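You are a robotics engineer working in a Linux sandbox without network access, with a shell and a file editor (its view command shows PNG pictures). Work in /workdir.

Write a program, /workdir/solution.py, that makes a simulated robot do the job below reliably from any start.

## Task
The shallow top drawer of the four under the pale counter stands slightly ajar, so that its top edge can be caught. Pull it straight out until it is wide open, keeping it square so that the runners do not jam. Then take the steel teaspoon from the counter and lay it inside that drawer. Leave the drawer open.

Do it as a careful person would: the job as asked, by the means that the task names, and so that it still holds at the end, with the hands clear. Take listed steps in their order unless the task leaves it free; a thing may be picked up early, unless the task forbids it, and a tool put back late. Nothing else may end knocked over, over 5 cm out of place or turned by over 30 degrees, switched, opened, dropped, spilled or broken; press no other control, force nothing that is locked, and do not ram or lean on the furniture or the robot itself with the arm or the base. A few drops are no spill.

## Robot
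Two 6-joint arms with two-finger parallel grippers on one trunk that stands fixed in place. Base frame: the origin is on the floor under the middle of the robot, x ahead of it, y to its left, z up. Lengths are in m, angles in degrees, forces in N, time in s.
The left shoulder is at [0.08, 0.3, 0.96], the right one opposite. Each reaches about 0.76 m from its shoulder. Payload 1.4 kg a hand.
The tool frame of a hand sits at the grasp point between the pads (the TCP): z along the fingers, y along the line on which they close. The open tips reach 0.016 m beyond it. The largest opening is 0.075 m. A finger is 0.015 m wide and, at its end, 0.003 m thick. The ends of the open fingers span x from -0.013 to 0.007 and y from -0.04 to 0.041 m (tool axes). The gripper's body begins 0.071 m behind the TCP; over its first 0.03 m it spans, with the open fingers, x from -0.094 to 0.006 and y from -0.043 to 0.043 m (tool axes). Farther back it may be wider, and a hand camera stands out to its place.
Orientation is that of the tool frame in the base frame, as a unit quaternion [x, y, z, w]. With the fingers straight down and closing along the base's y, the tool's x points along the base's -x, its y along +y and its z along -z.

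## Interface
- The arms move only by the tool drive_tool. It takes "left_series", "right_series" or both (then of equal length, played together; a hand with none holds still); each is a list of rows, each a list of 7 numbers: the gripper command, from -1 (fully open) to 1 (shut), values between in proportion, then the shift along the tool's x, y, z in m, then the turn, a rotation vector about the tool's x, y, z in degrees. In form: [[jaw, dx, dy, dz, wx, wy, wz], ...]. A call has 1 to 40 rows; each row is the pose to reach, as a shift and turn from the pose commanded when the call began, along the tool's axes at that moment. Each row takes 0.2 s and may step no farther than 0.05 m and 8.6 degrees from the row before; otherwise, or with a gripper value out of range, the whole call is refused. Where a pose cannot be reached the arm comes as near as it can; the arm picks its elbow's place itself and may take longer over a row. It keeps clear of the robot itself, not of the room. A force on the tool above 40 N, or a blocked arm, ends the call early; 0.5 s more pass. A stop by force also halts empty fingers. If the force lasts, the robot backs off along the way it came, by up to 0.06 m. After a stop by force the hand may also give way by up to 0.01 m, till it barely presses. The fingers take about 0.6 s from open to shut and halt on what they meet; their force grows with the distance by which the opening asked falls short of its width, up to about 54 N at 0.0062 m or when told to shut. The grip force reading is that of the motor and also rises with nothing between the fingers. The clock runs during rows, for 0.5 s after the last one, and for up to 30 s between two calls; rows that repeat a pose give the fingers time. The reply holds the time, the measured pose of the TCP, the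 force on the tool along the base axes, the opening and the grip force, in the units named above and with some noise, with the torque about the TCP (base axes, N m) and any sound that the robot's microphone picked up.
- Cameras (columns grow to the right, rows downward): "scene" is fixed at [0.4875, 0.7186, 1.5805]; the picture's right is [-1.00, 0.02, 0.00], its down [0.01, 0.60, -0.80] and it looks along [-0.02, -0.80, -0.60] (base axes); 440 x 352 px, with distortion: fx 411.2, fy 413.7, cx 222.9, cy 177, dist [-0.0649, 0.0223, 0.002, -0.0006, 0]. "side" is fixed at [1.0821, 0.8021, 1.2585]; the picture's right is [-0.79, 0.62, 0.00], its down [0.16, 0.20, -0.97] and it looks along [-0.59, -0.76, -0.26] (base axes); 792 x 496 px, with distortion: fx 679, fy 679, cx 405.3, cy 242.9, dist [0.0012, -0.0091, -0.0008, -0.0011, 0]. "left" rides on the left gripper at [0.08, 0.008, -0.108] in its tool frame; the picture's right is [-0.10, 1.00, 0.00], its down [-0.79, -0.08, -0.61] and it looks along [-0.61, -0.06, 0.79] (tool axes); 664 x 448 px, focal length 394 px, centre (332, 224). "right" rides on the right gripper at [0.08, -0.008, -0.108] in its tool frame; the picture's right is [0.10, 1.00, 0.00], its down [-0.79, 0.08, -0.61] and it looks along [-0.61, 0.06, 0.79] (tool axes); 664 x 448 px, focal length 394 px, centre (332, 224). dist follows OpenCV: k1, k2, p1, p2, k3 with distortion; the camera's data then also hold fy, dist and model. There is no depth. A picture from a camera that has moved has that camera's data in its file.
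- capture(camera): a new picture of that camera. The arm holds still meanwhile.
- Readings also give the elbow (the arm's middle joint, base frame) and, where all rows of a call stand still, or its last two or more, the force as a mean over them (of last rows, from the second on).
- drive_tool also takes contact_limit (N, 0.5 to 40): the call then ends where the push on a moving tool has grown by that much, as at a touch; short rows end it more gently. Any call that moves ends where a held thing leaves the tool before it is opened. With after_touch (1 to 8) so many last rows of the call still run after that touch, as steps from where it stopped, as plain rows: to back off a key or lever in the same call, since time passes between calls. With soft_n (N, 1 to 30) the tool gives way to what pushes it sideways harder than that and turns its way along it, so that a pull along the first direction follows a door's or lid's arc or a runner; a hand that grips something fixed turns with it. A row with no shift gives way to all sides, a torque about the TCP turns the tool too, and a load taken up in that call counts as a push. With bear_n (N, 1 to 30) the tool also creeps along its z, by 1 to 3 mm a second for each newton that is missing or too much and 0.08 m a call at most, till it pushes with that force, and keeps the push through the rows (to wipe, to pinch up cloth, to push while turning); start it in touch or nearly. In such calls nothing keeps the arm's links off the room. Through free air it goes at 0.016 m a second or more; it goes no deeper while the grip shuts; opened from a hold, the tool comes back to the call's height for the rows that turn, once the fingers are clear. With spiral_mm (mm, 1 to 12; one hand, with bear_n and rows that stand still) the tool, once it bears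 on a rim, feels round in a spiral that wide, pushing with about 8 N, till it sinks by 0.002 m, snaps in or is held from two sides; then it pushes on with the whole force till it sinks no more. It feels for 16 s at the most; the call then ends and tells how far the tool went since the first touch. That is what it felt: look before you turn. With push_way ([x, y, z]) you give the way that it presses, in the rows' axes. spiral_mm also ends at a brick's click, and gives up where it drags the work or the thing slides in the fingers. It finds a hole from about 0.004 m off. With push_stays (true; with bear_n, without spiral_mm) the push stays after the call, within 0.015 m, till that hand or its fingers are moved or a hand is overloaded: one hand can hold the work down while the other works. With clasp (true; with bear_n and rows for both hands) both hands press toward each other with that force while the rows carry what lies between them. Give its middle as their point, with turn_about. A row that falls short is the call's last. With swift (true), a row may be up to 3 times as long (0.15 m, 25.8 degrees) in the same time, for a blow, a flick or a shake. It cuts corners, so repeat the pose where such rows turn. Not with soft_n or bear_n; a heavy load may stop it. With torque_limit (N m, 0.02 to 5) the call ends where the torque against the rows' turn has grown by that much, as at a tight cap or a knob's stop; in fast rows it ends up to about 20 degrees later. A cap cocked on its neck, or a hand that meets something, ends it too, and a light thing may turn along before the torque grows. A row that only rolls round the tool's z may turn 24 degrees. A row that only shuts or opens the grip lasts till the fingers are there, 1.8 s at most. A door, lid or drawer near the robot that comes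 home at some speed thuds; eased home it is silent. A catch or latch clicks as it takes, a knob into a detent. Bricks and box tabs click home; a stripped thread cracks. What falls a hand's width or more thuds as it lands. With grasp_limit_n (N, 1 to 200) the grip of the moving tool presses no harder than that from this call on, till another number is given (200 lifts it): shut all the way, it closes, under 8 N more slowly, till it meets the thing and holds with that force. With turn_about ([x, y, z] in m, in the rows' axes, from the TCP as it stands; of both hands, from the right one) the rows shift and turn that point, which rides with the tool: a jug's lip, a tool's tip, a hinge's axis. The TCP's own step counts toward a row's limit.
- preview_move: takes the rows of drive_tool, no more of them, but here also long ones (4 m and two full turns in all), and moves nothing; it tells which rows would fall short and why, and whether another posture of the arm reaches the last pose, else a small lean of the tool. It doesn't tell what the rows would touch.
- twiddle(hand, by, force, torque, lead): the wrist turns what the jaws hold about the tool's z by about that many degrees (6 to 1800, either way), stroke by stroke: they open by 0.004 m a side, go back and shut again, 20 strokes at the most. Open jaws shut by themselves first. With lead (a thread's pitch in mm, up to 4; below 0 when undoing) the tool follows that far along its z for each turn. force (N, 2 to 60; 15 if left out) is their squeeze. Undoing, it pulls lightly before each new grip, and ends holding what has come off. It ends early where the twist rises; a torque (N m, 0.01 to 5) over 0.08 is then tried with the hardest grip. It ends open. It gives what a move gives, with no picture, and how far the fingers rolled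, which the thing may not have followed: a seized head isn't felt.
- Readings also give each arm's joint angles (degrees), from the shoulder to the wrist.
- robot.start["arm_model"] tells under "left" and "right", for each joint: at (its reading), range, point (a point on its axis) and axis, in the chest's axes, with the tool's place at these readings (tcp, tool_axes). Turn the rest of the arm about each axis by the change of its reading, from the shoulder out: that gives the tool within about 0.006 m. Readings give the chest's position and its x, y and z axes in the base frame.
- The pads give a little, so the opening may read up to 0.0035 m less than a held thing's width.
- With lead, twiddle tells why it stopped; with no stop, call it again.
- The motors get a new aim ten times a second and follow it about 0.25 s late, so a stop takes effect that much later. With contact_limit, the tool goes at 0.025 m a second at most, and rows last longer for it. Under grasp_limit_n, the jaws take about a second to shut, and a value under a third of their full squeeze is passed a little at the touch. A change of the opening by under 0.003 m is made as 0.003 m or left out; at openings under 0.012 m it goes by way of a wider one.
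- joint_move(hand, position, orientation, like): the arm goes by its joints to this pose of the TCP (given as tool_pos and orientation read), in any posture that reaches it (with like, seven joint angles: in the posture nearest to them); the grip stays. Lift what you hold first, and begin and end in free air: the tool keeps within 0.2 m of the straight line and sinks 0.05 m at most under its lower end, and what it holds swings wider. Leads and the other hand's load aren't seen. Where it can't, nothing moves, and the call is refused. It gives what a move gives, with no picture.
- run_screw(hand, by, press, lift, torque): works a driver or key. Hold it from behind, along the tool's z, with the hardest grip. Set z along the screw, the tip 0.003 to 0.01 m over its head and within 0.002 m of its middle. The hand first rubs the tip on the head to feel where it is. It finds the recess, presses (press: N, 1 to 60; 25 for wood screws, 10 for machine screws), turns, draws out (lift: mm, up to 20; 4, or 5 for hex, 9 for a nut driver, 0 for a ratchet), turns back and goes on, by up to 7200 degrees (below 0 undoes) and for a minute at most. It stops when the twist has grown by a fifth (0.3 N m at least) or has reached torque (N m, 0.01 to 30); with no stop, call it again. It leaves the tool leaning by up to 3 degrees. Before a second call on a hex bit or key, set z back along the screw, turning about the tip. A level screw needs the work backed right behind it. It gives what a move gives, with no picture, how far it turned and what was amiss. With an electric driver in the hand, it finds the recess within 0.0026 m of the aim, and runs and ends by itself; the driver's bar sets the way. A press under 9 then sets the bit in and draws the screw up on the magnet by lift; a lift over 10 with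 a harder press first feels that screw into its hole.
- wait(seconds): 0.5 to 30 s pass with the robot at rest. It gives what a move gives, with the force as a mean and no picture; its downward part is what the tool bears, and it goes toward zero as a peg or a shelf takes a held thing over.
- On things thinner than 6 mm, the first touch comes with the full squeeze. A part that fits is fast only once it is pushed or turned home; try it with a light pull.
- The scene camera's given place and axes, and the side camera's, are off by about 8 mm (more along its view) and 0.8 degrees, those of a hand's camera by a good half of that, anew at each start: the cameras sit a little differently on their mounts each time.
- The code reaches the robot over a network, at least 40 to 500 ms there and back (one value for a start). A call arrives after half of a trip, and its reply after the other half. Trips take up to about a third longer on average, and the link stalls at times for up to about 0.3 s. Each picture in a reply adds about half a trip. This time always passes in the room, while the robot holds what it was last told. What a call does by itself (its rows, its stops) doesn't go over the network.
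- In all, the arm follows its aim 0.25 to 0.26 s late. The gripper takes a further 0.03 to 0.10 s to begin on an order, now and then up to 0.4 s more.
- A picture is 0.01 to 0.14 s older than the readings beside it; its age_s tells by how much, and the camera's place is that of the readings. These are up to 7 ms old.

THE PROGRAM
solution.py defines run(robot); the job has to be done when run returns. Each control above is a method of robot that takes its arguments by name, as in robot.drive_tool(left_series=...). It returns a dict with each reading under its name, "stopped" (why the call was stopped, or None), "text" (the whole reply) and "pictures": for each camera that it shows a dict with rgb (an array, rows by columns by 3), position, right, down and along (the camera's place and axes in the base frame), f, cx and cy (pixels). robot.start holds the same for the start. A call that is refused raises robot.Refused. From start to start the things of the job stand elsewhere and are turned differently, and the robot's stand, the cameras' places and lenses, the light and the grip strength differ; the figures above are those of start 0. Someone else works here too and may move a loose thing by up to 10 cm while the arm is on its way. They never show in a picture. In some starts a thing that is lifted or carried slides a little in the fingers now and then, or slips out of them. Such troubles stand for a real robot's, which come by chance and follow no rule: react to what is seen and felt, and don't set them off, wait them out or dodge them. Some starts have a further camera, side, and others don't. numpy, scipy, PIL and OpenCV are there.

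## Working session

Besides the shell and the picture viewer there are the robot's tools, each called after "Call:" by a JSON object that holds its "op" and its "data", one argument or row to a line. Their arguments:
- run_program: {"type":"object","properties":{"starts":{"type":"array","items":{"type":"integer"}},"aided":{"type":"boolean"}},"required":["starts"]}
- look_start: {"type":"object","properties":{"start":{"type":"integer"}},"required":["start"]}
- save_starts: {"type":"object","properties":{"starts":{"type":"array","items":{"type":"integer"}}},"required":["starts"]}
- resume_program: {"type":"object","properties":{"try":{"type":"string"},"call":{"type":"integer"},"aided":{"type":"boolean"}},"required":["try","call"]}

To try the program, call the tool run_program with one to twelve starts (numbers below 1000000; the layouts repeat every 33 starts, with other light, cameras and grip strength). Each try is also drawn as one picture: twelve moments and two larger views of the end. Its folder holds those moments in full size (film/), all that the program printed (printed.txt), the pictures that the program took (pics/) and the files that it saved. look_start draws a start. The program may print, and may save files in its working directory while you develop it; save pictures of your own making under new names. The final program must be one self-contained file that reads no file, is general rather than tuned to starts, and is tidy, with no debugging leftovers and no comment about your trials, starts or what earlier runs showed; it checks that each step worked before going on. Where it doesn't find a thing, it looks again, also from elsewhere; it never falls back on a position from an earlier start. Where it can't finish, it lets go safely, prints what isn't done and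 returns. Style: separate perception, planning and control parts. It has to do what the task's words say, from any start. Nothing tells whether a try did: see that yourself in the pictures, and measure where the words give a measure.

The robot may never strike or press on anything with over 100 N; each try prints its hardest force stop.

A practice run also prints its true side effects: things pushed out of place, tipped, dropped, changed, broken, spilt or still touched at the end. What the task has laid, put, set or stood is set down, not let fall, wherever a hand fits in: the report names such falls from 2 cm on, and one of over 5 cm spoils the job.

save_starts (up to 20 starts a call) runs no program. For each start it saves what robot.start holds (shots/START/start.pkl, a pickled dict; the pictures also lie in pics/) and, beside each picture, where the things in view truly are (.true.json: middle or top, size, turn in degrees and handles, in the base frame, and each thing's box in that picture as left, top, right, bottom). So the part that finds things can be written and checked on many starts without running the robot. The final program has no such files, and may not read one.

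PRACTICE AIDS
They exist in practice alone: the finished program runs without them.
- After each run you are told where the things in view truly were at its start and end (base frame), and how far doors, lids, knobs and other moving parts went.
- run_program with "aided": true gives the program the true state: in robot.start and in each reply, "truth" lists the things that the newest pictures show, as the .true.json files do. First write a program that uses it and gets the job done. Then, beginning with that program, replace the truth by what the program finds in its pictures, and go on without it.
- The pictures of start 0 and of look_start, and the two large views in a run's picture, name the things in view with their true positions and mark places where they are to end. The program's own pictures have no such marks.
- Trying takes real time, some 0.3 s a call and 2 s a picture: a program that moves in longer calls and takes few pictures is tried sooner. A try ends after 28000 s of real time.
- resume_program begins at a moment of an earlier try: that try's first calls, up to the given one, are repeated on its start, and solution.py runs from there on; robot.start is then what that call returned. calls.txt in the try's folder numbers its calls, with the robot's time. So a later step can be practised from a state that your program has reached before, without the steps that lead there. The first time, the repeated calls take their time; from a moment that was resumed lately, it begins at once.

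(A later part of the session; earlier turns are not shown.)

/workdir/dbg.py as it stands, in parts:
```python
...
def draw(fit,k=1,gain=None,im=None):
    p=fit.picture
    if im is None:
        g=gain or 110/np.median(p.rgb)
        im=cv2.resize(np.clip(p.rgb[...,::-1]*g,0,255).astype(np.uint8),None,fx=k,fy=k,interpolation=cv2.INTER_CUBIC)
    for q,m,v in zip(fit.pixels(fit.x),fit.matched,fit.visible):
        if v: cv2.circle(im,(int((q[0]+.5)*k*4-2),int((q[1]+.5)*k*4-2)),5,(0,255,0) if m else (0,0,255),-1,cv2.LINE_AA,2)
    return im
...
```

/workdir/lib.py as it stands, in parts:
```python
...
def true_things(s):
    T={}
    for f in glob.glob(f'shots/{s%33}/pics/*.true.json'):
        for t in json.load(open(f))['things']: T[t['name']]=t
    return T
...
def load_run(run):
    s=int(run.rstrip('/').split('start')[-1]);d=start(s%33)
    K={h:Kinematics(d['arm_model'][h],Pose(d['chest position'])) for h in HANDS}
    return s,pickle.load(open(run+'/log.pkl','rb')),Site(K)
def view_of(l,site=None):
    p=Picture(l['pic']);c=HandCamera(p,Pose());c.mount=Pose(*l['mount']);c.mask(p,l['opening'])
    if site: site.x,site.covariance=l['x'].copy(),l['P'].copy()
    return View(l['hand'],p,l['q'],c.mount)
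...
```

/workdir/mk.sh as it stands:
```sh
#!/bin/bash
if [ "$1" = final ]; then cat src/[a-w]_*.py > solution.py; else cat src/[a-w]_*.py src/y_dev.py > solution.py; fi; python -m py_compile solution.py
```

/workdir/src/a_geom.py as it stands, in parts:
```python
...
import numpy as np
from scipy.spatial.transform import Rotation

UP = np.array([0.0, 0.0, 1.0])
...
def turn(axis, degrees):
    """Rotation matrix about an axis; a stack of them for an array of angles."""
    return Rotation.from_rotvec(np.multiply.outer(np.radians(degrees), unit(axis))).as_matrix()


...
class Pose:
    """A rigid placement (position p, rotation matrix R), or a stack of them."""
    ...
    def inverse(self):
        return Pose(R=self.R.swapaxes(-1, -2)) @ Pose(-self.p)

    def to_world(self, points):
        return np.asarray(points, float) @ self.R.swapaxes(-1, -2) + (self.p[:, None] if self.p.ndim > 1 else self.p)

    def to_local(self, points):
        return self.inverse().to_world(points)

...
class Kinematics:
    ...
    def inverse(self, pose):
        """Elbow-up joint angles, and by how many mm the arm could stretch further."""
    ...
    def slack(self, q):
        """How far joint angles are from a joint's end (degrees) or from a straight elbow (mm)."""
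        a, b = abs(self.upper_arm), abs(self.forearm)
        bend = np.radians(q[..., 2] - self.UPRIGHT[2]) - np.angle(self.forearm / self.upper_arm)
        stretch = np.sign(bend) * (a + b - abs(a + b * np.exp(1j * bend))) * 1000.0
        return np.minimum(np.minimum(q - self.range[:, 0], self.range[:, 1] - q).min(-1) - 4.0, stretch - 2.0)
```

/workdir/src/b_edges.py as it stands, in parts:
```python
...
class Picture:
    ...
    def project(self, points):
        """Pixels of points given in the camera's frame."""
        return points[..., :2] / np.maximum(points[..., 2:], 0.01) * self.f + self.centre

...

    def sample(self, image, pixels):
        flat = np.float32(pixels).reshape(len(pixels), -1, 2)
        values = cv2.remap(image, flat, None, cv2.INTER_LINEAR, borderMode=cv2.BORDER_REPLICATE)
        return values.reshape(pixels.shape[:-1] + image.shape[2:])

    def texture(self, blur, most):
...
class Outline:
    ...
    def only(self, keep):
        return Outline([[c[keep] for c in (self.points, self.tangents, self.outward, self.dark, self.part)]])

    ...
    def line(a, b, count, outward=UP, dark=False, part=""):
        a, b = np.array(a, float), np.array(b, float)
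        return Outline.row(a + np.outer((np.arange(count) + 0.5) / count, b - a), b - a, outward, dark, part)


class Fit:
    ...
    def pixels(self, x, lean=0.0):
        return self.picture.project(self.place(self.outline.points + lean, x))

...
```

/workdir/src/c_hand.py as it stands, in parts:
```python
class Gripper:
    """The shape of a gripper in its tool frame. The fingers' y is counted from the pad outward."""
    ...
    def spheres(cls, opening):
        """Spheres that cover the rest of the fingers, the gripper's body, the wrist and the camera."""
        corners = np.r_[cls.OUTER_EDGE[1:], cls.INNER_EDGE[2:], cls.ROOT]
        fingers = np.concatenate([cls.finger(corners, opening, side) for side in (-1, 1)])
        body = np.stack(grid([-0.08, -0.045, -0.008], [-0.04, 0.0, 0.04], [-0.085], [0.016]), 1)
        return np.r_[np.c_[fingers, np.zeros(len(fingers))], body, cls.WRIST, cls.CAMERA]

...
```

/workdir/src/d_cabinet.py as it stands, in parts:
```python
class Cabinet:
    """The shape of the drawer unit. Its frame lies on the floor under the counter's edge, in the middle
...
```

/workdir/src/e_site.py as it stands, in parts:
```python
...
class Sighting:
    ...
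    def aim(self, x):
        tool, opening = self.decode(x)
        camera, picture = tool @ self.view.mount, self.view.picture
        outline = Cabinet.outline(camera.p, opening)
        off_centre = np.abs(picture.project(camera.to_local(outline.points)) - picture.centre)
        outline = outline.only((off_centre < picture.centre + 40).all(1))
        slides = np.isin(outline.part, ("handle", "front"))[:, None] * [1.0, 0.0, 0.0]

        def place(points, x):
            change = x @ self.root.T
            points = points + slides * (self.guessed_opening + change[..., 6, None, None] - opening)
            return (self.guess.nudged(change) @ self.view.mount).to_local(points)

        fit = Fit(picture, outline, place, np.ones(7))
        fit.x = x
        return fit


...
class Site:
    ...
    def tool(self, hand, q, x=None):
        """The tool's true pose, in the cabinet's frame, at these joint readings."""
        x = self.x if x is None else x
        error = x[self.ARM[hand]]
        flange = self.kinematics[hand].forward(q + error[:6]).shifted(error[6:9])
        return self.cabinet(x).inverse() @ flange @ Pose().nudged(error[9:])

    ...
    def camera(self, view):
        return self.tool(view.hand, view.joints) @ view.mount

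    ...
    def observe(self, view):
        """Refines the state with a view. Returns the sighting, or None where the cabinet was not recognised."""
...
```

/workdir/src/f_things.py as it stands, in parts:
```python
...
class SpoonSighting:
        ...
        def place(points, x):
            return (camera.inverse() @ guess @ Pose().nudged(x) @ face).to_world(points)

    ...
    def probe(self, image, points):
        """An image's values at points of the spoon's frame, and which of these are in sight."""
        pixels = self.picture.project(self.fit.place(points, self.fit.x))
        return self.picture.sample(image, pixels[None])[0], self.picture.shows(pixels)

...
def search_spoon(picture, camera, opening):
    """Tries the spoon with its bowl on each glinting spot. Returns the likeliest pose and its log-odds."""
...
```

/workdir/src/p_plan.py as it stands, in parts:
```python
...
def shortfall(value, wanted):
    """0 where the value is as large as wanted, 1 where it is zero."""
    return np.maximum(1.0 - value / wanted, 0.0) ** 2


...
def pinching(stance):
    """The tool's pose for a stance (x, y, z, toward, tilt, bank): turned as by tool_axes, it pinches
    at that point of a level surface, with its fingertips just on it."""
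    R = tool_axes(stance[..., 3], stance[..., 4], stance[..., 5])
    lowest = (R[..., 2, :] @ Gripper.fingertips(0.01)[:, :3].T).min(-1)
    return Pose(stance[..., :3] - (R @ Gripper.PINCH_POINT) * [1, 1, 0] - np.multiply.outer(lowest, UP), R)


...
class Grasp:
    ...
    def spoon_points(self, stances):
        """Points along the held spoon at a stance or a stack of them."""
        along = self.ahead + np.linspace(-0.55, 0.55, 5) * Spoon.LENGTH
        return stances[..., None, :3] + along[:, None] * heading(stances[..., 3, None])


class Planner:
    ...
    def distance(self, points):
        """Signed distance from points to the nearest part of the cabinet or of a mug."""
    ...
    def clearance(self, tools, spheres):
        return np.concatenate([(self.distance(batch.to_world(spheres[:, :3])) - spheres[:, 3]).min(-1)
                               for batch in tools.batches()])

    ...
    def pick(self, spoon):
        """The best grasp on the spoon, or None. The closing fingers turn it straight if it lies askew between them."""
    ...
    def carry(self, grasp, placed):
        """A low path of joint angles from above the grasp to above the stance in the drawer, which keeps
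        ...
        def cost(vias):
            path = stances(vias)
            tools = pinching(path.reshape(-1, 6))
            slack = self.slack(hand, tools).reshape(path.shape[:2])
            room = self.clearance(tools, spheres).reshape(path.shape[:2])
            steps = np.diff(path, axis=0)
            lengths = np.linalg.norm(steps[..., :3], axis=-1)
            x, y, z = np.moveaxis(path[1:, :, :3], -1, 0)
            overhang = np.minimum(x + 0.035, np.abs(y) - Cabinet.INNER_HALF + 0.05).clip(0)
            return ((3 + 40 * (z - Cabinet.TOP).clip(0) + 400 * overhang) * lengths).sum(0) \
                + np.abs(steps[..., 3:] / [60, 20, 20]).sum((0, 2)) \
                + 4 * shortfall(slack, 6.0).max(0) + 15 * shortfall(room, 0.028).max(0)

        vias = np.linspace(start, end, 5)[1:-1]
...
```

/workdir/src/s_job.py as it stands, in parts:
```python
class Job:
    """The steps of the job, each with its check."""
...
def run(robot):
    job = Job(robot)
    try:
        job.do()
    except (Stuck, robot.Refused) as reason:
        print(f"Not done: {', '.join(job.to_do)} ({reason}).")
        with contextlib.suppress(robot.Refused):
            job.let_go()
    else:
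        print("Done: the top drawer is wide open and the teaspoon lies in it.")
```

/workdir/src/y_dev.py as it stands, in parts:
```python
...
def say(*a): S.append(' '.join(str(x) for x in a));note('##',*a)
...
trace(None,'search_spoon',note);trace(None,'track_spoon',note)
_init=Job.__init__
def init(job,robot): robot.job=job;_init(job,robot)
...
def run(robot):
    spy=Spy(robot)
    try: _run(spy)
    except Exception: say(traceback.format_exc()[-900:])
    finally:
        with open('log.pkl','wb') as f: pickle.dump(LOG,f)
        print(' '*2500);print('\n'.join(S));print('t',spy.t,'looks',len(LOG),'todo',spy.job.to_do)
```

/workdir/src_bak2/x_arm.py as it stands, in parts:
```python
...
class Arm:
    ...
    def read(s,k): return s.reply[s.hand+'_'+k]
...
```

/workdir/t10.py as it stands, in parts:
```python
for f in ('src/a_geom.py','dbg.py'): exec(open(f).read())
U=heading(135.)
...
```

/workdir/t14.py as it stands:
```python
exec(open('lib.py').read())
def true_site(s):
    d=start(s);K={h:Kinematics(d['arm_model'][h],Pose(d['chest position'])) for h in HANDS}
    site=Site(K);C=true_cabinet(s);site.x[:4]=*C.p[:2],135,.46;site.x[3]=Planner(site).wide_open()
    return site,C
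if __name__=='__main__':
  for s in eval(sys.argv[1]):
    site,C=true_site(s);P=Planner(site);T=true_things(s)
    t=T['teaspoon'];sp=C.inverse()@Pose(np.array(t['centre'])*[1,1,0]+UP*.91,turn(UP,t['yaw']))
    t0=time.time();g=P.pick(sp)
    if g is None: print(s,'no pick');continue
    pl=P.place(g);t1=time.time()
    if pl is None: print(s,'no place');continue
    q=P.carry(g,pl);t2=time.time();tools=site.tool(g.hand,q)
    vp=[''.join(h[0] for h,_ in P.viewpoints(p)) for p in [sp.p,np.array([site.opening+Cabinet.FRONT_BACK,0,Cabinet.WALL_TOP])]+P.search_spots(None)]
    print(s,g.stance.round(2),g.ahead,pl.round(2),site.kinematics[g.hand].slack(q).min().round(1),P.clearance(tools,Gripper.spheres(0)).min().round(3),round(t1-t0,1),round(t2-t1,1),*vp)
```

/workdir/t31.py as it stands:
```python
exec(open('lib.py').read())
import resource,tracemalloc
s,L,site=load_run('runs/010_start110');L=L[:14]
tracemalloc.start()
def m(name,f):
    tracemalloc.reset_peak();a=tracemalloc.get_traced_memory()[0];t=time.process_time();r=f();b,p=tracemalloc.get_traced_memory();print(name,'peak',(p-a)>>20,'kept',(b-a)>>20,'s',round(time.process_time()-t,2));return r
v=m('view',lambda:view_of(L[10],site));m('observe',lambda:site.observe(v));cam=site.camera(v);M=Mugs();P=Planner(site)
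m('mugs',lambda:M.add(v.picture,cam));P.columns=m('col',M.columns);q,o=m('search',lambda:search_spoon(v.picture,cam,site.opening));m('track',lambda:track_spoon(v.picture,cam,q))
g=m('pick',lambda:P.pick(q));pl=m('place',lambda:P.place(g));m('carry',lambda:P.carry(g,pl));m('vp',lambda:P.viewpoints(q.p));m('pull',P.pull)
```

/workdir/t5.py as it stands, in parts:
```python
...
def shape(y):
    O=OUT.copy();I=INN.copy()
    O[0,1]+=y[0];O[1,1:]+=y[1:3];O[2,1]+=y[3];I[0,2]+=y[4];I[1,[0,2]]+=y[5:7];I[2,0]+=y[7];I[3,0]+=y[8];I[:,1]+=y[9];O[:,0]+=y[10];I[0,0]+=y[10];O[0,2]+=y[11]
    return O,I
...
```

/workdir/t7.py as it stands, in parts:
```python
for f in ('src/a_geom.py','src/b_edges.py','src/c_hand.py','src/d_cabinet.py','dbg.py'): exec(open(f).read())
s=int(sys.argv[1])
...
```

```bash
cd /workdir && python - <<'E'
def sub(f,a,b):
    s=open(f).read();assert s.count(a)==1,(f,a,s.count(a));open(f,'w').write(s.replace(a,b))
sub('src/b_edges.py','''    def sample(self, image, pixels):
        flat = np.float32(pixels).reshape(len(pixels), -1, 2)
        values = cv2.remap(image, flat, None, cv2.INTER_LINEAR, borderMode=cv2.BORDER_REPLICATE)
        return values.reshape(pixels.shape[:-1] + image.shape[2:])
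''','''    def sample(self, image, pixels):
        if image.ndim == 3:
            return np.stack([self.sample(colour, pixels) for colour in cv2.split(image)], -1)
        return map_coordinates(image, [pixels[..., 1], pixels[..., 0]], order=1, mode="nearest")
''')
sub('src/a_geom.py','from scipy.spatial','from scipy.ndimage import map_coordinates\nfrom scipy.spatial')
sub('src/f_things.py','self.picture.sample(image, pixels[None])[0]','self.picture.sample(image, pixels)')
sub('src/e_site.py','''        off_centre = np.abs(picture.project(camera.to_local(outline.points)) - picture.centre)
        outline = outline.only((off_centre < picture.centre + 40).all(1))
''','''        outside = (np.abs(picture.project(camera.to_local(outline.points)) - picture.centre) - picture.centre).max(1)
        outline = outline.only(outside <= max(outside.min(), 40))
''')
sub('dbg.py','''        g=gain or 110/np.median(p.rgb)
        im=cv2.resize(np.clip(p.rgb[...,::-1]*g''','''        rgb=np.exp(p.log);rgb-=rgb.min();g=gain or 110/np.median(rgb)
        im=cv2.resize(np.clip(rgb[...,::-1]*g''')
E
python t31.py
cat > t32.py <<'E'
exec(open('lib.py').read())
s,L,site=load_run('runs/010_start110');print(len(L))
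for i in range(len(L)-2,len(L)):
    v=view_of(L[i],site);r=site.observe(v);print(i,r and (r.share,r.count));print(search_spoon(v.picture,site.camera(v),site.opening)[1])
E
python t32.py
cat > t33.py <<'E'
exec(open('t14.py').read().split("if __name__")[0])
for s in eval(sys.argv[1]):
    site,C=true_site(s);P=Planner(site);T=true_things(s)
    t=T['teaspoon'];sp=C.inverse()@Pose(np.array(t['centre'])*[1,1,0]+UP*.91,turn(UP,t['yaw']))
    P.columns=[[*(C.to_local(np.array(t['centre']))[:2]+[0,0]),.05] for n,t in T.items() if 'mug' in n]
    g=P.pick(sp);pl=P.place(g);q=P.carry(g,pl);tools=site.tool(g.hand,q)
    pts=tools.to_world(pinching(g.stance).to_local(g.spoon_points(g.stance)));mid=pts[:,2]
    bad=np.minimum(mid[:,0]+.05,np.abs(mid[:,1])-.16).clip(0);st=np.linalg.norm(np.diff(mid,axis=0),axis=1)
    k=np.argmax(mid[:,0]>0)
    print(s,g.hand[0],g.stance.round(2),'cross',mid[k].round(2),'zmax %.3f'%(mid[:,2].max()-.91),'worst %.3f len %.3f of %.2f'%(bad.max(),(st*(bad[1:]>0)).sum(),st.sum()),'slack',site.kinematics[g.hand].slack(q).min().round(1),'room',P.clearance(tools,Gripper.spheres(0)).min().round(3),P.distance(pts).min().round(3),pl.round(2))
E
python t33.py "range(33)"
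```

```text
view peak 46 kept 10 s 0.06
observe peak 41 kept 20 s 0.49
mugs peak 12 kept 0 s 0.27
col peak 1 kept 0 s 0.0
search peak 14 kept 0 s 0.78
track peak 7 kept 0 s 0.18
pick peak 14 kept 0 s 0.6
place peak 28 kept 1 s 0.22
carry peak 14 kept 0 s 1.35
vp peak 14 kept 0 s 0.27
pull peak 0 kept 0 s 0.03
24
22 None
0.5431762548763626
23 None
-3.0267424314502183
0 r [  -0.06    0.23    0.91 -176.67   40.      0.  ] cross [0.01 0.19 0.94] zmax 0.037 worst 0.038 len 0.278 of 0.32 slack 9.5 room 0.053 0.033 [   0.14    0.15    0.77 -169.12   35.      0.  ]
1 r [  -0.04    0.16    0.91 -111.64   35.      0.  ] cross [0.   0.17 0.95] zmax 0.037 worst 0.011 len 0.088 of 0.26 slack 14.2 room 0.031 0.034 [   0.1     0.06    0.77 -105.55   35.      0.  ]
2 r [ -0.02   0.27   0.91 -86.9   27.5    0.  ] cross [0.   0.19 0.94] zmax 0.039 worst 0.034 len 0.165 of 0.36 slack 7.1 room 0.04 0.032 [   0.14    0.07    0.77 -117.24   30.      0.  ]
3 r [ -0.03   0.29   0.91 -99.02  27.5    0.  ] cross [0.01 0.18 0.94] zmax 0.039 worst 0.032 len 0.197 of 0.38 slack 6.4 room 0.031 0.033 [   0.14    0.07    0.77 -117.24   30.      0.  ]
4 r [  -0.07    0.26    0.91 -155.33   27.5     0.  ] cross [0.01 0.2  0.95] zmax 0.036 worst 0.049 len 0.230 of 0.35 slack 11.9 room 0.055 0.033 [   0.14    0.12    0.77 -148.22   25.      0.  ]
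5 r [ -0.02   0.11   0.91 -97.76  42.5    0.  ] cross [0.   0.12 0.94] zmax 0.035 worst 0.000 len 0.000 of 0.22 slack 13.5 room 0.036 0.033 [   0.1     0.04    0.77 -105.18   40.      0.  ]
6 r [  -0.05    0.07    0.91 -149.31   50.      0.  ] cross [0.01 0.08 0.95] zmax 0.038 worst 0.000 len 0.000 of 0.28 slack 9.1 room 0.052 0.033 [   0.14    0.03    0.77 -152.01   45.      0.  ]
7 r [  -0.04    0.17    0.91 -116.01   40.      0.  ] cross [0.   0.17 0.95] zmax 0.038 worst 0.014 len 0.061 of 0.27 slack 16.3 room 0.033 0.033 [   0.14    0.07    0.77 -121.8    35.      0.  ]
8 r [  -0.1     0.42    0.91 -152.69   27.5     0.  ] cross [0.02 0.2  0.95] zmax 0.046 worst 0.039 len 0.317 of 0.51 slack 6.6 room 0.029 0.03 [   0.14    0.15    0.77 -157.78   35.      0.  ]
9 r [  -0.06    0.16    0.91 -115.52   45.      0.  ] cross [0.01 0.15 0.94] zmax 0.035 worst 0.000 len 0.000 of 0.28 slack 14.8 room 0.027 0.032 [   0.14    0.12    0.77 -147.15   40.      0.  ]
10 r [  -0.09    0.3     0.91 -127.98   27.5     0.  ] cross [0.01 0.2  0.95] zmax 0.040 worst 0.044 len 0.157 of 0.39 slack 8.6 room 0.04 0.034 [   0.14    0.1     0.77 -137.67   30.      0.  ]
11 r [  -0.06    0.35    0.91 -136.38   27.5     0.  ] cross [0.01 0.21 0.95] zmax 0.041 worst 0.055 len 0.226 of 0.44 slack 6.6 room 0.052 0.033 [   0.14    0.13    0.77 -153.59   25.      0.  ]
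12 r [  -0.09    0.24    0.91 -100.56   27.5     0.  ] cross [0.01 0.17 0.95] zmax 0.042 worst 0.025 len 0.107 of 0.35 slack 16.0 room 0.044 0.032 [   0.1     0.04    0.77 -101.66   25.      0.  ]
13 r [  -0.05    0.27    0.91 -103.39   27.5     0.  ] cross [0.   0.18 0.95] zmax 0.040 worst 0.029 len 0.161 of 0.36 slack 17.2 room 0.042 0.033 [   0.1     0.06    0.77 -106.88   25.      0.  ]
14 r [  -0.1     0.17    0.91 -163.2    40.      0.  ] cross [0.01 0.18 0.95] zmax 0.042 worst 0.018 len 0.262 of 0.34 slack 10.5 room 0.03 0.032 [   0.14    0.15    0.77 -158.61   35.      0.  ]
15 r [  -0.1     0.37    0.91 -109.91   27.5     0.  ] cross [0.01 0.17 0.95] zmax 0.036 worst 0.030 len 0.116 of 0.47 slack 8.8 room 0.04 0.033 [   0.1     0.07    0.77 -112.15   25.      0.  ]
16 r [  -0.06    0.15    0.91 -170.07   40.      0.  ] cross [0.01 0.15 0.94] zmax 0.035 worst 0.000 len 0.000 of 0.29 slack 14.2 room 0.045 0.033 [   0.14    0.15    0.77 -165.43   35.      0.  ]
17 r [  -0.06    0.18    0.91 -104.29   35.      0.  ] cross [0.01 0.17 0.95] zmax 0.037 worst 0.020 len 0.092 of 0.28 slack 12.4 room 0.031 0.033 [   0.1     0.06    0.77 -105.55   35.      0.  ]
18 r [  -0.03    0.12    0.91 -109.87   37.5     0.  ] cross [0.   0.13 0.95] zmax 0.038 worst 0.000 len 0.000 of 0.24 slack 17.7 room 0.04 0.034 [   0.1     0.06    0.77 -116.07   35.      0.  ]
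19 r [  -0.07    0.22    0.91 -104.83   32.5     0.  ] cross [0.02 0.18 0.94] zmax 0.040 worst 0.029 len 0.180 of 0.31 slack 9.3 room 0.029 0.033 [   0.14    0.15    0.77 -157.78   35.      0.  ]
20 r [  -0.06    0.48    0.91 -112.02   27.5     0.  ] cross [0.03 0.18 0.94] zmax 0.050 worst 0.032 len 0.305 of 0.61 slack 10.5 room 0.04 0.034 [   0.14    0.07    0.77 -117.24   30.      0.  ]
21 r [  -0.07    0.15    0.91 -111.53   47.5     0.  ] cross [0.01 0.14 0.95] zmax 0.037 worst 0.000 len 0.000 of 0.31 slack 9.0 room 0.027 0.033 [   0.14    0.06    0.77 -116.05   45.      0.  ]
22 r [ -0.02   0.28   0.91 -95.37  27.5    0.  ] cross [0.01 0.17 0.94] zmax 0.036 worst 0.035 len 0.170 of 0.35 slack 9.5 room 0.04 0.033 [   0.1     0.07    0.77 -112.14   25.      0.  ]
23 r [  -0.05    0.19    0.91 -162.98   27.5     0.  ] cross [0.01 0.19 0.95] zmax 0.039 worst 0.031 len 0.226 of 0.28 slack 18.9 room 0.05 0.033 [   0.14    0.15    0.77 -159.47   25.      0.  ]
24 r [ -0.06   0.45   0.91 -96.91  27.5    0.  ] cross [0.   0.2  0.94] zmax 0.039 worst 0.045 len 0.238 of 0.56 slack 6.6 room 0.019 0.025 [   0.22    0.13    0.77 -154.25   40.     15.  ]
25 r [  -0.07    0.25    0.91 -168.27   35.      0.  ] cross [0.   0.2  0.94] zmax 0.035 worst 0.042 len 0.271 of 0.33 slack 6.8 room 0.056 0.032 [   0.14    0.15    0.77 -169.12   30.      0.  ]
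26 r [  -0.03    0.17    0.91 -116.16   32.5     0.  ] cross [0.   0.17 0.95] zmax 0.039 worst 0.018 len 0.081 of 0.27 slack 13.3 room 0.04 0.033 [   0.14    0.07    0.77 -117.23   30.      0.  ]
27 r [  -0.16    0.3     0.91 -119.75   30.      0.  ] cross [0.02 0.18 0.94] zmax 0.037 worst 0.030 len 0.116 of 0.45 slack 7.7 room 0.045 0.035 [   0.14    0.09    0.77 -132.55   30.      0.  ]
28 r [  -0.09    0.45    0.91 -125.05   27.5     0.  ] cross [0.03 0.19 0.95] zmax 0.054 worst 0.039 len 0.266 of 0.59 slack 7.7 room 0.046 0.032 [   0.14    0.1     0.77 -132.87   25.      0.  ]
29 r [  -0.11    0.45    0.91 -185.79   27.5     0.  ] cross [0.02 0.2  0.95] zmax 0.052 worst 0.040 len 0.253 of 0.55 slack 5.7 room 0.058 0.031 [   0.14    0.15    0.77 -163.97   25.      0.  ]
30 r [  -0.05    0.48    0.91 -137.83   27.5     0.  ] cross [0.01 0.23 0.96] zmax 0.050 worst 0.058 len 0.435 of 0.54 slack 6.9 room 0.046 0.033 [   0.14    0.13    0.77 -167.15   25.     15.  ]
31 r [  -0.04    0.23    0.91 -111.42   37.5     0.  ] cross [0.01 0.19 0.94] zmax 0.035 worst 0.041 len 0.191 of 0.29 slack 8.2 room 0.023 0.03 [   0.14    0.13    0.77 -152.12   40.      0.  ]
32 r [ -0.02   0.28   0.91 -96.58  27.5    0.  ] cross [0.02 0.2  0.94] zmax 0.041 worst 0.049 len 0.161 of 0.40 slack 6.8 room 0.037 0.032 [   0.22    0.07    0.77 -114.34   30.      0.  ]
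```

```bash
cd /workdir && python - <<'E'
def sub(f,a,b):
    s=open(f).read();assert s.count(a)==1,(f,a,s.count(a));open(f,'w').write(s.replace(a,b))
sub('src/p_plan.py','''            x, y, z = np.moveaxis(path[1:, :, :3], -1, 0)
            overhang = np.minimum(x + 0.035, np.abs(y) - Cabinet.INNER_HALF + 0.05).clip(0)
            return ((3 + 40 * (z - Cabinet.TOP).clip(0) + 400 * overhang) * lengths).sum(0) \\
                + np.abs(steps[..., 3:] / [60, 20, 20]).sum((0, 2)) \\
                + 4 * shortfall(slack, 6.0).max(0) + 15 * shortfall(room, 0.028).max(0)
''','''            x, y, z = np.moveaxis(grasp.spoon_points(path[1:]), -1, 0)
            overhang = np.minimum(x.mean(-1) + 0.055, np.abs(y).max(-1) - Cabinet.INNER_HALF + 0.035).clip(0)
            height = (z.mean(-1) - Cabinet.TOP).clip(0)
            return (((3 + 60 * height + 500 * overhang) * lengths).sum(0)
                    + np.abs(steps[..., 3:] / [60, 20, 20]).sum((0, 2))
                    + 4 * shortfall(slack, 6.0).max(0) + 20 * shortfall(room, 0.028).max(0))
''')
E
cat > t34.py <<'E'
exec(open('t14.py').read().split("if __name__")[0])
ims=[];lab=[]
for s in eval(sys.argv[1]):
    site,C=true_site(s);P=Planner(site);T=true_things(s)
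    t=T['teaspoon'];sp=C.inverse()@Pose(np.array(t['centre'])*[1,1,0]+UP*.91,turn(UP,t['yaw']))
    P.columns=[[*(C.to_local(np.array(t['centre']))[:2]+[0,0]),.05] for n,t in T.items() if 'mug' in n]
    g=P.pick(sp);pl=P.place(g);q=P.carry(g,pl);tools=site.tool(g.hand,q)
    pts=tools.to_world(pinching(g.stance).to_local(g.spoon_points(g.stance)));mid=pts[:,2]
    im=np.full((330,400,3),255,np.uint8);px=lambda p:(int(400-(.62-p[1])*550),int((p[0]+.28)*550))
    cv2.line(im,px([0,-.3]),px([0,.7]),(0,0,0));cv2.rectangle(im,px([0,-.244]),px([.4,.244]),(0,0,0))
    for c in P.columns: cv2.circle(im,px(c),int(c[2]*550),(0,150,0))
    for p in pts: cv2.line(im,px(p[0]),px(p[-1]),(255,0,0) if p[2,2]>.91 else (255,180,0));cv2.circle(im,px(p[2]),2,(0,0,255),-1)
    cv2.putText(im,f"{s} z{mid[:,2].max()-.91:.3f} sl{site.kinematics[g.hand].slack(q).min():.1f} r{P.clearance(tools,Gripper.spheres(0)).min():.3f}",(5,15),0,.5,(0,0,0))
    ims.append(im)
cv2.imwrite('v/a.png',np.concatenate([np.concatenate(ims[i:i+4],1) for i in range(0,len(ims),4)]))
E
python t34.py "[0,2,3,4,8,11,15,20,22,24,28,29,30,31,32,25]"
```

```text
(no output)
```

View /workdir/v/a.png

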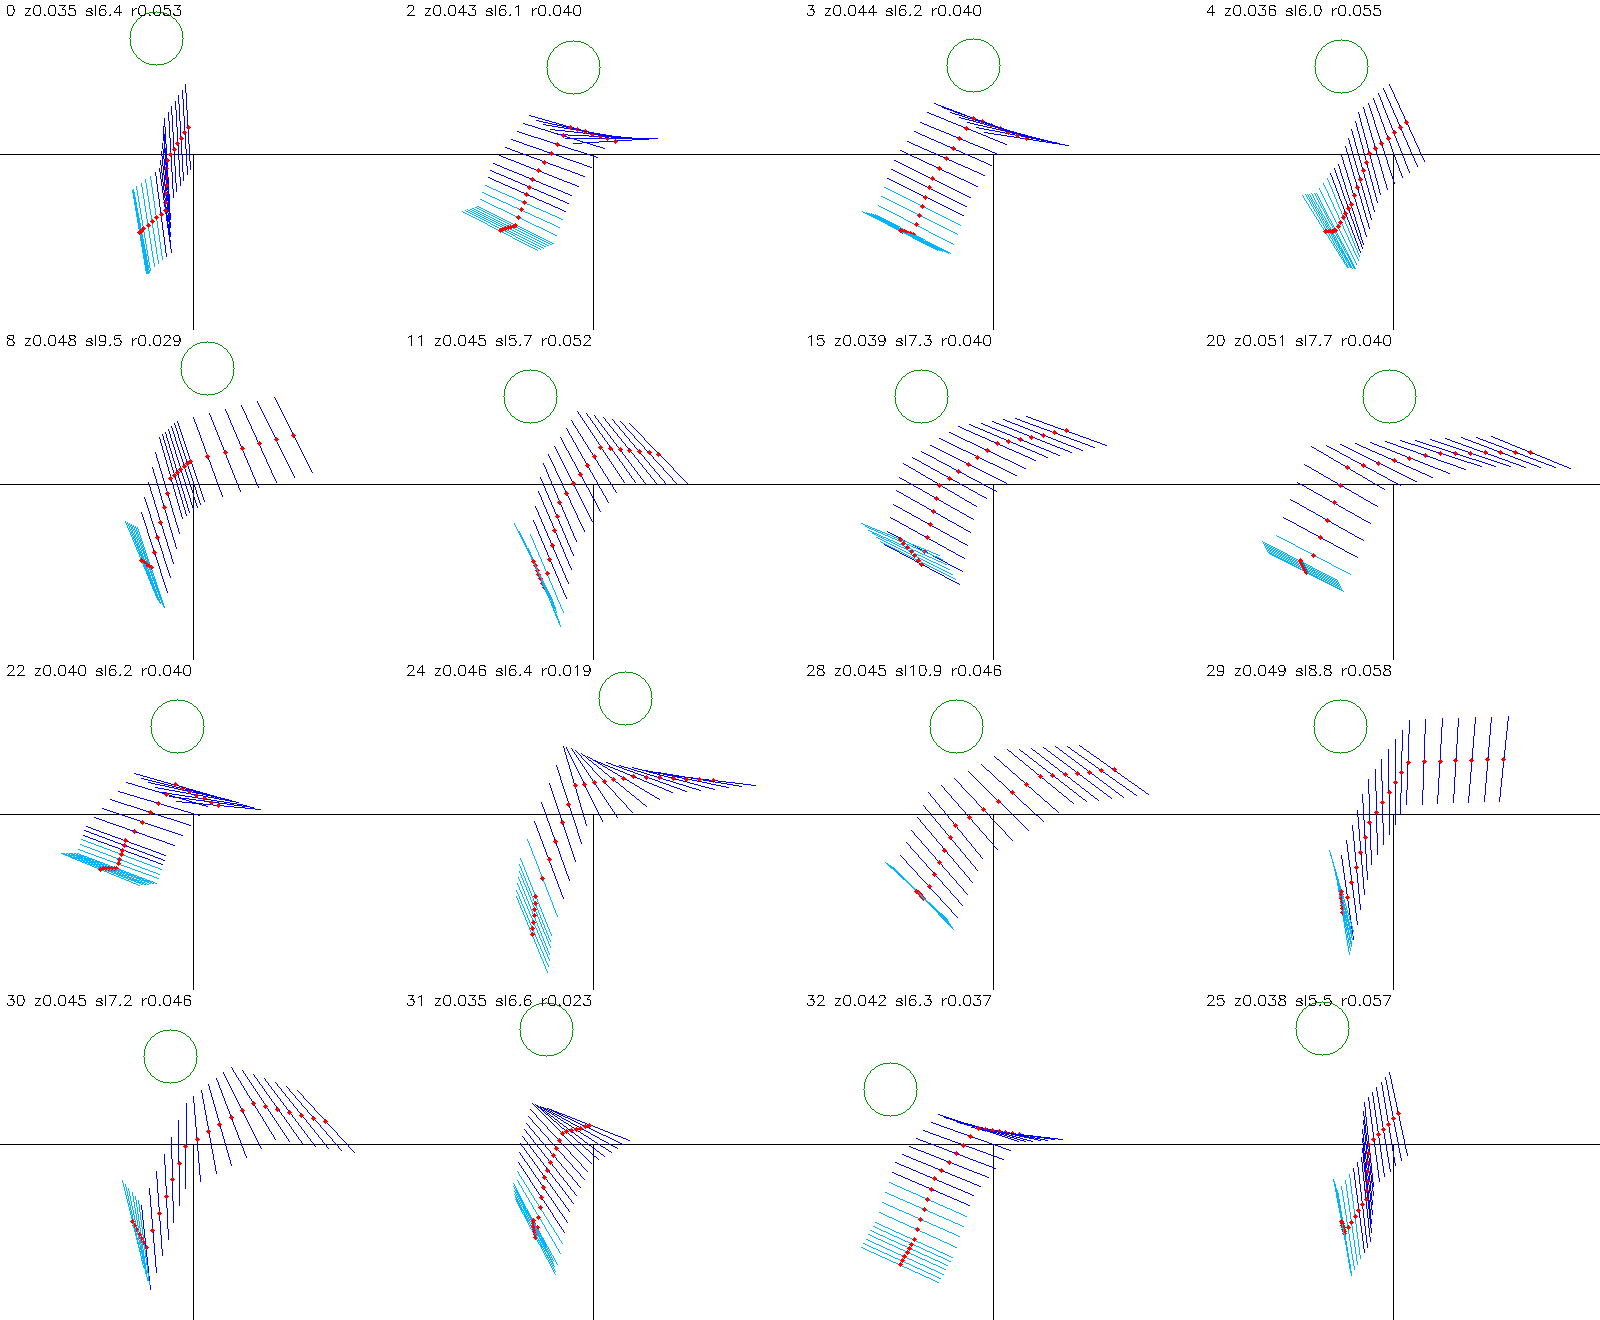

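```bash
cd /workdir && python - <<'E'
def sub(f,a,b):
    s=open(f).read();assert s.count(a)==1,(f,a,s.count(a));open(f,'w').write(s.replace(a,b))
sub('src/s_job.py','''    except (Stuck, robot.Refused) as reason:''','''    except Exception as reason:''')
sub('src/y_dev.py','''_init=Job.__init__''','''_do=Job.do
def do(job):
    try: _do(job)
    except Stuck as e: say('STUCK',e);raise
    except Exception: say(traceback.format_exc()[-900:]);raise
Job.do=do
_init=Job.__init__''')
sub('src/y_dev.py',"print('t',spy.t,","import resource;print('MB',resource.getrusage(0).ru_maxrss>>10,'t',spy.t,")
E
./mk.sh
```

```text
(no output)
```

Call:
{"op": "run_program", "data": {
  "starts": [102,108,109,110,112,116,117,119,120,121,122,123],
  "aided": true
}}

```text
start 102: the program ran to its end; ended at 129 s after 64 calls; force stops 0; side effects: none; picture: runs/011_start102/film.png
truly, at the start (base frame, m): top tea counter drawer middle [0.851, -0.161, 0.787], slid to 0.05 (shut 0.0, open 0.475); teaspoon middle [0.527, -0.251, 0.917], turned -137.0 degrees; kitchen timer middle [0.325, -0.566, 0.927], turned -135.0 degrees; dial middle [0.325, -0.566, 0.958], turned to 0.0 degrees (shut 0.0, open 355.0); electric cooking pot heat dial middle [0.561, -0.575, 0.962], turned to 210.0 degrees (shut 210.0, open 0.0); mug middle [0.68, -0.284, 0.957], turned -115.0 degrees; left tea counter cupboard door middle [0.385, -0.418, 0.515], turned to 0.0 degrees (shut 0.0, open 94.0)
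truly, at the end (base frame, m): top tea counter drawer middle [0.562, 0.128, 0.787], slid to 0.4584 (shut 0.0, open 0.475); teaspoon middle [0.542, 0.046, 0.775], turned -140.0 degrees; top tea counter drawer inside top [0.609, 0.081, 0.768], turned -135.0 degrees; dial middle [0.325, -0.566, 0.958], turned to 0.0 degrees (shut 0.0, open 355.0); kitchen timer middle [0.325, -0.566, 0.927], turned -135.0 degrees; electric cooking pot heat dial middle [0.561, -0.575, 0.962], turned to 210.0 degrees (shut 210.0, open 0.0); electric cooking pot lid middle [0.653, -0.667, 1.125], turned -135.0 degrees; mug middle [0.68, -0.284, 0.957], turned -115.0 degrees; electric cooking pot middle [0.653, -0.667, 1.005], turned -135.0 degrees
truly, parts that move: top tea counter drawer slides from 0 (shut) to 475 (open) mm: 50 at the start, 50 to 458.4 on the way, 458.4 at the end; dial turns from 0 (shut) to 355 (open) degrees: 0 at the start, 0 to 0 on the way, 0 at the end; electric cooking pot heat dial turns from 210 (shut) to 0 (open) degrees: 210 at the start, 210 to 210 on the way, 210 at the end; left tea counter cupboard door turns from 0 (shut) to 94 (open) degrees: 0 at the start, 0 to 0 on the way, 0 at the end; second tea counter drawer slides from 0 (shut) to 475 (open) mm: 0 at the start, 0 to 0 on the way, 0 at the end; kettle switch turns from 0 (shut) to 14 (open) degrees: 0 at the start, 0 to 0 on the way, 0 at the end; third tea counter drawer slides from 0 (shut) to 475 (open) mm: 0 at the start, 0 to 0 on the way, 0 at the end
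                                                                                                                                                                                                                                                                                                                                                                                                                                                                                                                                                                                                                                                                                                                                                                                                                                                                                                                                                                                                                                                                                                                                                                                                                                                                                                                                                                                                                                                                                                                                                                                                                                                                                                                                                                                                                                                                                                                                                                                                                                                                                                                                                                                                   
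pull_drawer 7 None 0.4618 goal 0.4630
find_spoon 11 (-0.029,0.295,0.91,87) mugs [-0.12 0.04 -0.16 0.19]
approach 13 True r [-0.0286 0.292 0.91 -99.2 27.5 0] 0.000
pinch 13 True 0.0049
carry 13 True [0.18 0.075 0.77 -114 30 0]
find_spoon 15 (0.173,0.071,0.77,84) mugs [-0.12 0.04 -0.16 0.19]
measure_drawer 16 None 0.4624 +-0.0017
MB 498 t 129.4 looks 17 todo ['draw the hands clear']

start 108: the program did not end by itself; ended at 118 s after 57 calls; force stops 0; side effects: none; picture: runs/011_start108/film.png
truly, at the start (base frame, m): top tea counter drawer middle [0.886, -0.126, 0.787], slid to 0.05 (shut 0.0, open 0.475); teaspoon middle [0.689, -0.136, 0.917], turned -160.0 degrees; kitchen timer middle [0.361, -0.53, 0.927], turned -135.0 degrees; dial middle [0.361, -0.53, 0.958], turned to 0.0 degrees (shut 0.0, open 355.0); electric cooking pot heat dial middle [0.596, -0.539, 0.962], turned to 210.0 degrees (shut 210.0, open 0.0); left tea counter cupboard door middle [0.42, -0.383, 0.515], turned to 0.0 degrees (shut 0.0, open 94.0)
truly, at the end (base frame, m): top tea counter drawer middle [0.597, 0.164, 0.787], slid to 0.4596 (shut 0.0, open 0.475); teaspoon middle [0.581, 0.024, 0.775], turned 170.0 degrees; top tea counter drawer inside top [0.644, 0.117, 0.768], turned -135.0 degrees; dial middle [0.361, -0.53, 0.958], turned to 0.0 degrees (shut 0.0, open 355.0); kitchen timer middle [0.361, -0.53, 0.927], turned -135.0 degrees; electric cooking pot heat dial middle [0.596, -0.539, 0.962], turned to 210.0 degrees (shut 210.0, open 0.0); electric cooking pot lid middle [0.688, -0.631, 1.125], turned -135.0 degrees; electric cooking pot middle [0.688, -0.631, 1.005], turned -135.0 degrees; induction plate heat dial middle [0.155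, -0.805, 0.947], turned to 210.0 degrees (shut 210.0, open 0.0)
truly, parts that move: top tea counter drawer slides from 0 (shut) to 475 (open) mm: 50 at the start, 49.9 to 459.6 on the way, 459.6 at the end; dial turns from 0 (shut) to 355 (open) degrees: 0 at the start, 0 to 0 on the way, 0 at the end; electric cooking pot heat dial turns from 210 (shut) to 0 (open) degrees: 210 at the start, 210 to 210 on the way, 210 at the end; left tea counter cupboard door turns from 0 (shut) to 94 (open) degrees: 0 at the start, 0 to 0 on the way, 0 at the end; induction plate heat dial turns from 210 (shut) to 0 (open) degrees: 210 at the start, 210 to 210 on the way, 210 at the end; second tea counter drawer slides from 0 (shut) to 475 (open) mm: 0 at the start, 0 to 0 on the way, 0 at the end; kettle switch turns from 0 (shut) to 14 (open) degrees: 0 at the start, 0 to 0 on the way, 0 at the end; third tea counter drawer slides from 0 (shut) to 475 (open) mm: 0 at the start, 0 to 0 on the way, 0 at the end
oon 11 (-0.063,0.144,0.91,65) 
search_spoon 11 (-0.064,0.144,0.91,65) 7.7 
## approach 11 True r [-0.0571 0.157 0.91 -116 42.5 0] 0.015
  r t 75.7 n 6 at [-0.0541  0.1641  0.9288] q [14. 59. 36. 40. 86. -6.] F [-8.6, -3.2, -1.8] op 0.0502 0.1  
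  r t 76.6 n 1 at [-0.0549  0.1634  0.9287] q [14. 59. 36. 40. 86. -6.] F [-6.7, -1.6, 0.4] op 0.0502 0.1  
  r t 77.4 n 1 at [-0.0563  0.1643  0.9283] q [14. 58. 37. 39. 86. -6.] F [10.5, 2.1, 6.2] op 0.0498 0.0  
  r t 78.6 n 1 at [-0.0559  0.1621  0.9283] q [14. 58. 37. 39. 86. -6.] F [-1.9, -1.3, 2.2] op 0.005 50.1  
  r t 80.2 n 5 at [-0.0488  0.1736  0.9335] q [14. 58. 36. 44. 86. -6.] F [3.7, 0.9, -1.1] op 0.005 50.2  
  r t 81.6 n 4 at [-0.0469  0.177   0.9639] q [14. 56. 33. 47. 86. -6.] F [14.6, 3.4, 2.9] op 0.005 50.1  
## pinch 11 True 0.005
  r t 87.2 n 16 at [0.1449 0.1232 0.836 ] q [ 39.  63.  47.  39. 120.  42.] F [5.0, 4.7, 0.1] op 0.005 50.6  
  r t 88.3 n 2 at [0.1456 0.1248 0.8072] q [ 39.  66.  45.  39. 120.  42.] F [-4.4, -3.9, -0.1] op 0.005 49.6  
  r t 89.9 n 4 at [0.1438 0.1162 0.7881] q [ 39.  69.  46.  34. 120.  43.] F [8.9, 9.3, 1.6] op 0.005 49.7  
  r t 90.9 n 2 at [0.1436 0.1164 0.787 ] q [ 39.  68.  48.  32. 120.  43.] F [8.1, 7.9, 1.4] op 0.005 49.8  
  r t 92.0 n 2 at [0.1459 0.1182 0.7868] q [ 39.  68.  49.  32. 120.  42.] F [-2.6, -1.9, 2.0] op 0.005 49.7  
  r t 93.0 n 1 at [0.1473 0.1181 0.7861] q [ 39.  67.  49.  32. 119.  43.] F [2.1, 2.3, 1.1] op 0.0297 0.0  
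## carry 11 True [0.14 0.12 0.77 -147 40 0]
  r t 94.2 n 3 at [0.1492 0.1321 0.8215] q [ 39.  67.  41.  46. 118.  43.] F [-6.3, -4.5, -1.5] op 0.0297 0.2  
  r t 95.4 n 1 at [0.1499 0.1324 0.8221] q [ 39.  67.  40.  46. 118.  43.] F [3.9, 2.7, 1.3] op 0.0749 0.0  
  r t 100.8 n 22 at [-0.0276  0.6017  1.079 ] q [-25.  -1.  84.  72.  90.  -0.] F [3.9, -1.1, 3.3] op 0.0749 0.0  
  l t 104.2 n 14 at [0.2577 0.1537 0.9798] q [28. 38. 53. 72. 89. -0.] F [-6.8, 4.0, -2.3] op 0.0597 0.2  
  look 12 sight_spoon innov [-0.6 -3.5 -0.1] [-0.   0.1  0.1] share 0.86 48 open 0.466
search_spoon 12 (0.133,0.111,0.77,35) 11.0 
  l t 107.7 n 3 at [0.2253 0.1155 0.947 ] q [ 25.  54.  33.  78.  83. -18.] F [8.5, -3.7, 2.3] op 0.0597 0.1  
  look 13 sight_spoon innov [ 0.2 -0.9 -0.3] [-0.1  0.   0. ] share 0.92 35 open 0.4661
search_spoon 13 (0.132,0.108,0.77,34) 10.4 
## find_spoon 13 (0.132,0.108,0.77,34) mugs [-0.22 0.04 -0.26 0.19]
  l t 117.8 n 10 at [0.4726 0.0639 1.0336] q [-1.  8. 84. 76. 87. -1.] F [4.3, -0.6, 2.2] op 0.0597 0.0

start 109: the program ran to its end; ended at 122 s after 60 calls; force stops 0; side effects: none; picture: runs/011_start109/film.png
truly, at the start (base frame, m): top tea counter drawer middle [0.886, -0.196, 0.787], slid to 0.05 (shut 0.0, open 0.475); teaspoon middle [0.6, -0.328, 0.917], turned -170.0 degrees; kitchen timer middle [0.361, -0.601, 0.927], turned -135.0 degrees; dial middle [0.361, -0.601, 0.958], turned to 0.0 degrees (shut 0.0, open 355.0); mug middle [0.704, -0.399, 0.957], turned -115.0 degrees; electric cooking pot heat dial middle [0.596, -0.61, 0.962], turned to 210.0 degrees (shut 210.0, open 0.0); mug middle [0.774, -0.258, 0.957], turned -155.0 degrees; left tea counter cupboard door middle [0.42, -0.454, 0.515], turned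 to 0.0 degrees (shut 0.0, open 94.0)
truly, at the end (base frame, m): top tea counter drawer middle [0.604, 0.087, 0.787], slid to 0.4501 (shut 0.0, open 0.475); teaspoon middle [0.58, -0.033, 0.775], turned 177.0 degrees; top tea counter drawer inside top [0.65, 0.04, 0.768], turned -135.0 degrees; dial middle [0.361, -0.601, 0.958], turned to 0.0 degrees (shut 0.0, open 355.0); kitchen timer middle [0.361, -0.601, 0.927], turned -135.0 degrees; electric cooking pot heat dial middle [0.596, -0.61, 0.962], turned to 210.0 degrees (shut 210.0, open 0.0); mug middle [0.704, -0.399, 0.957], turned -115.0 degrees
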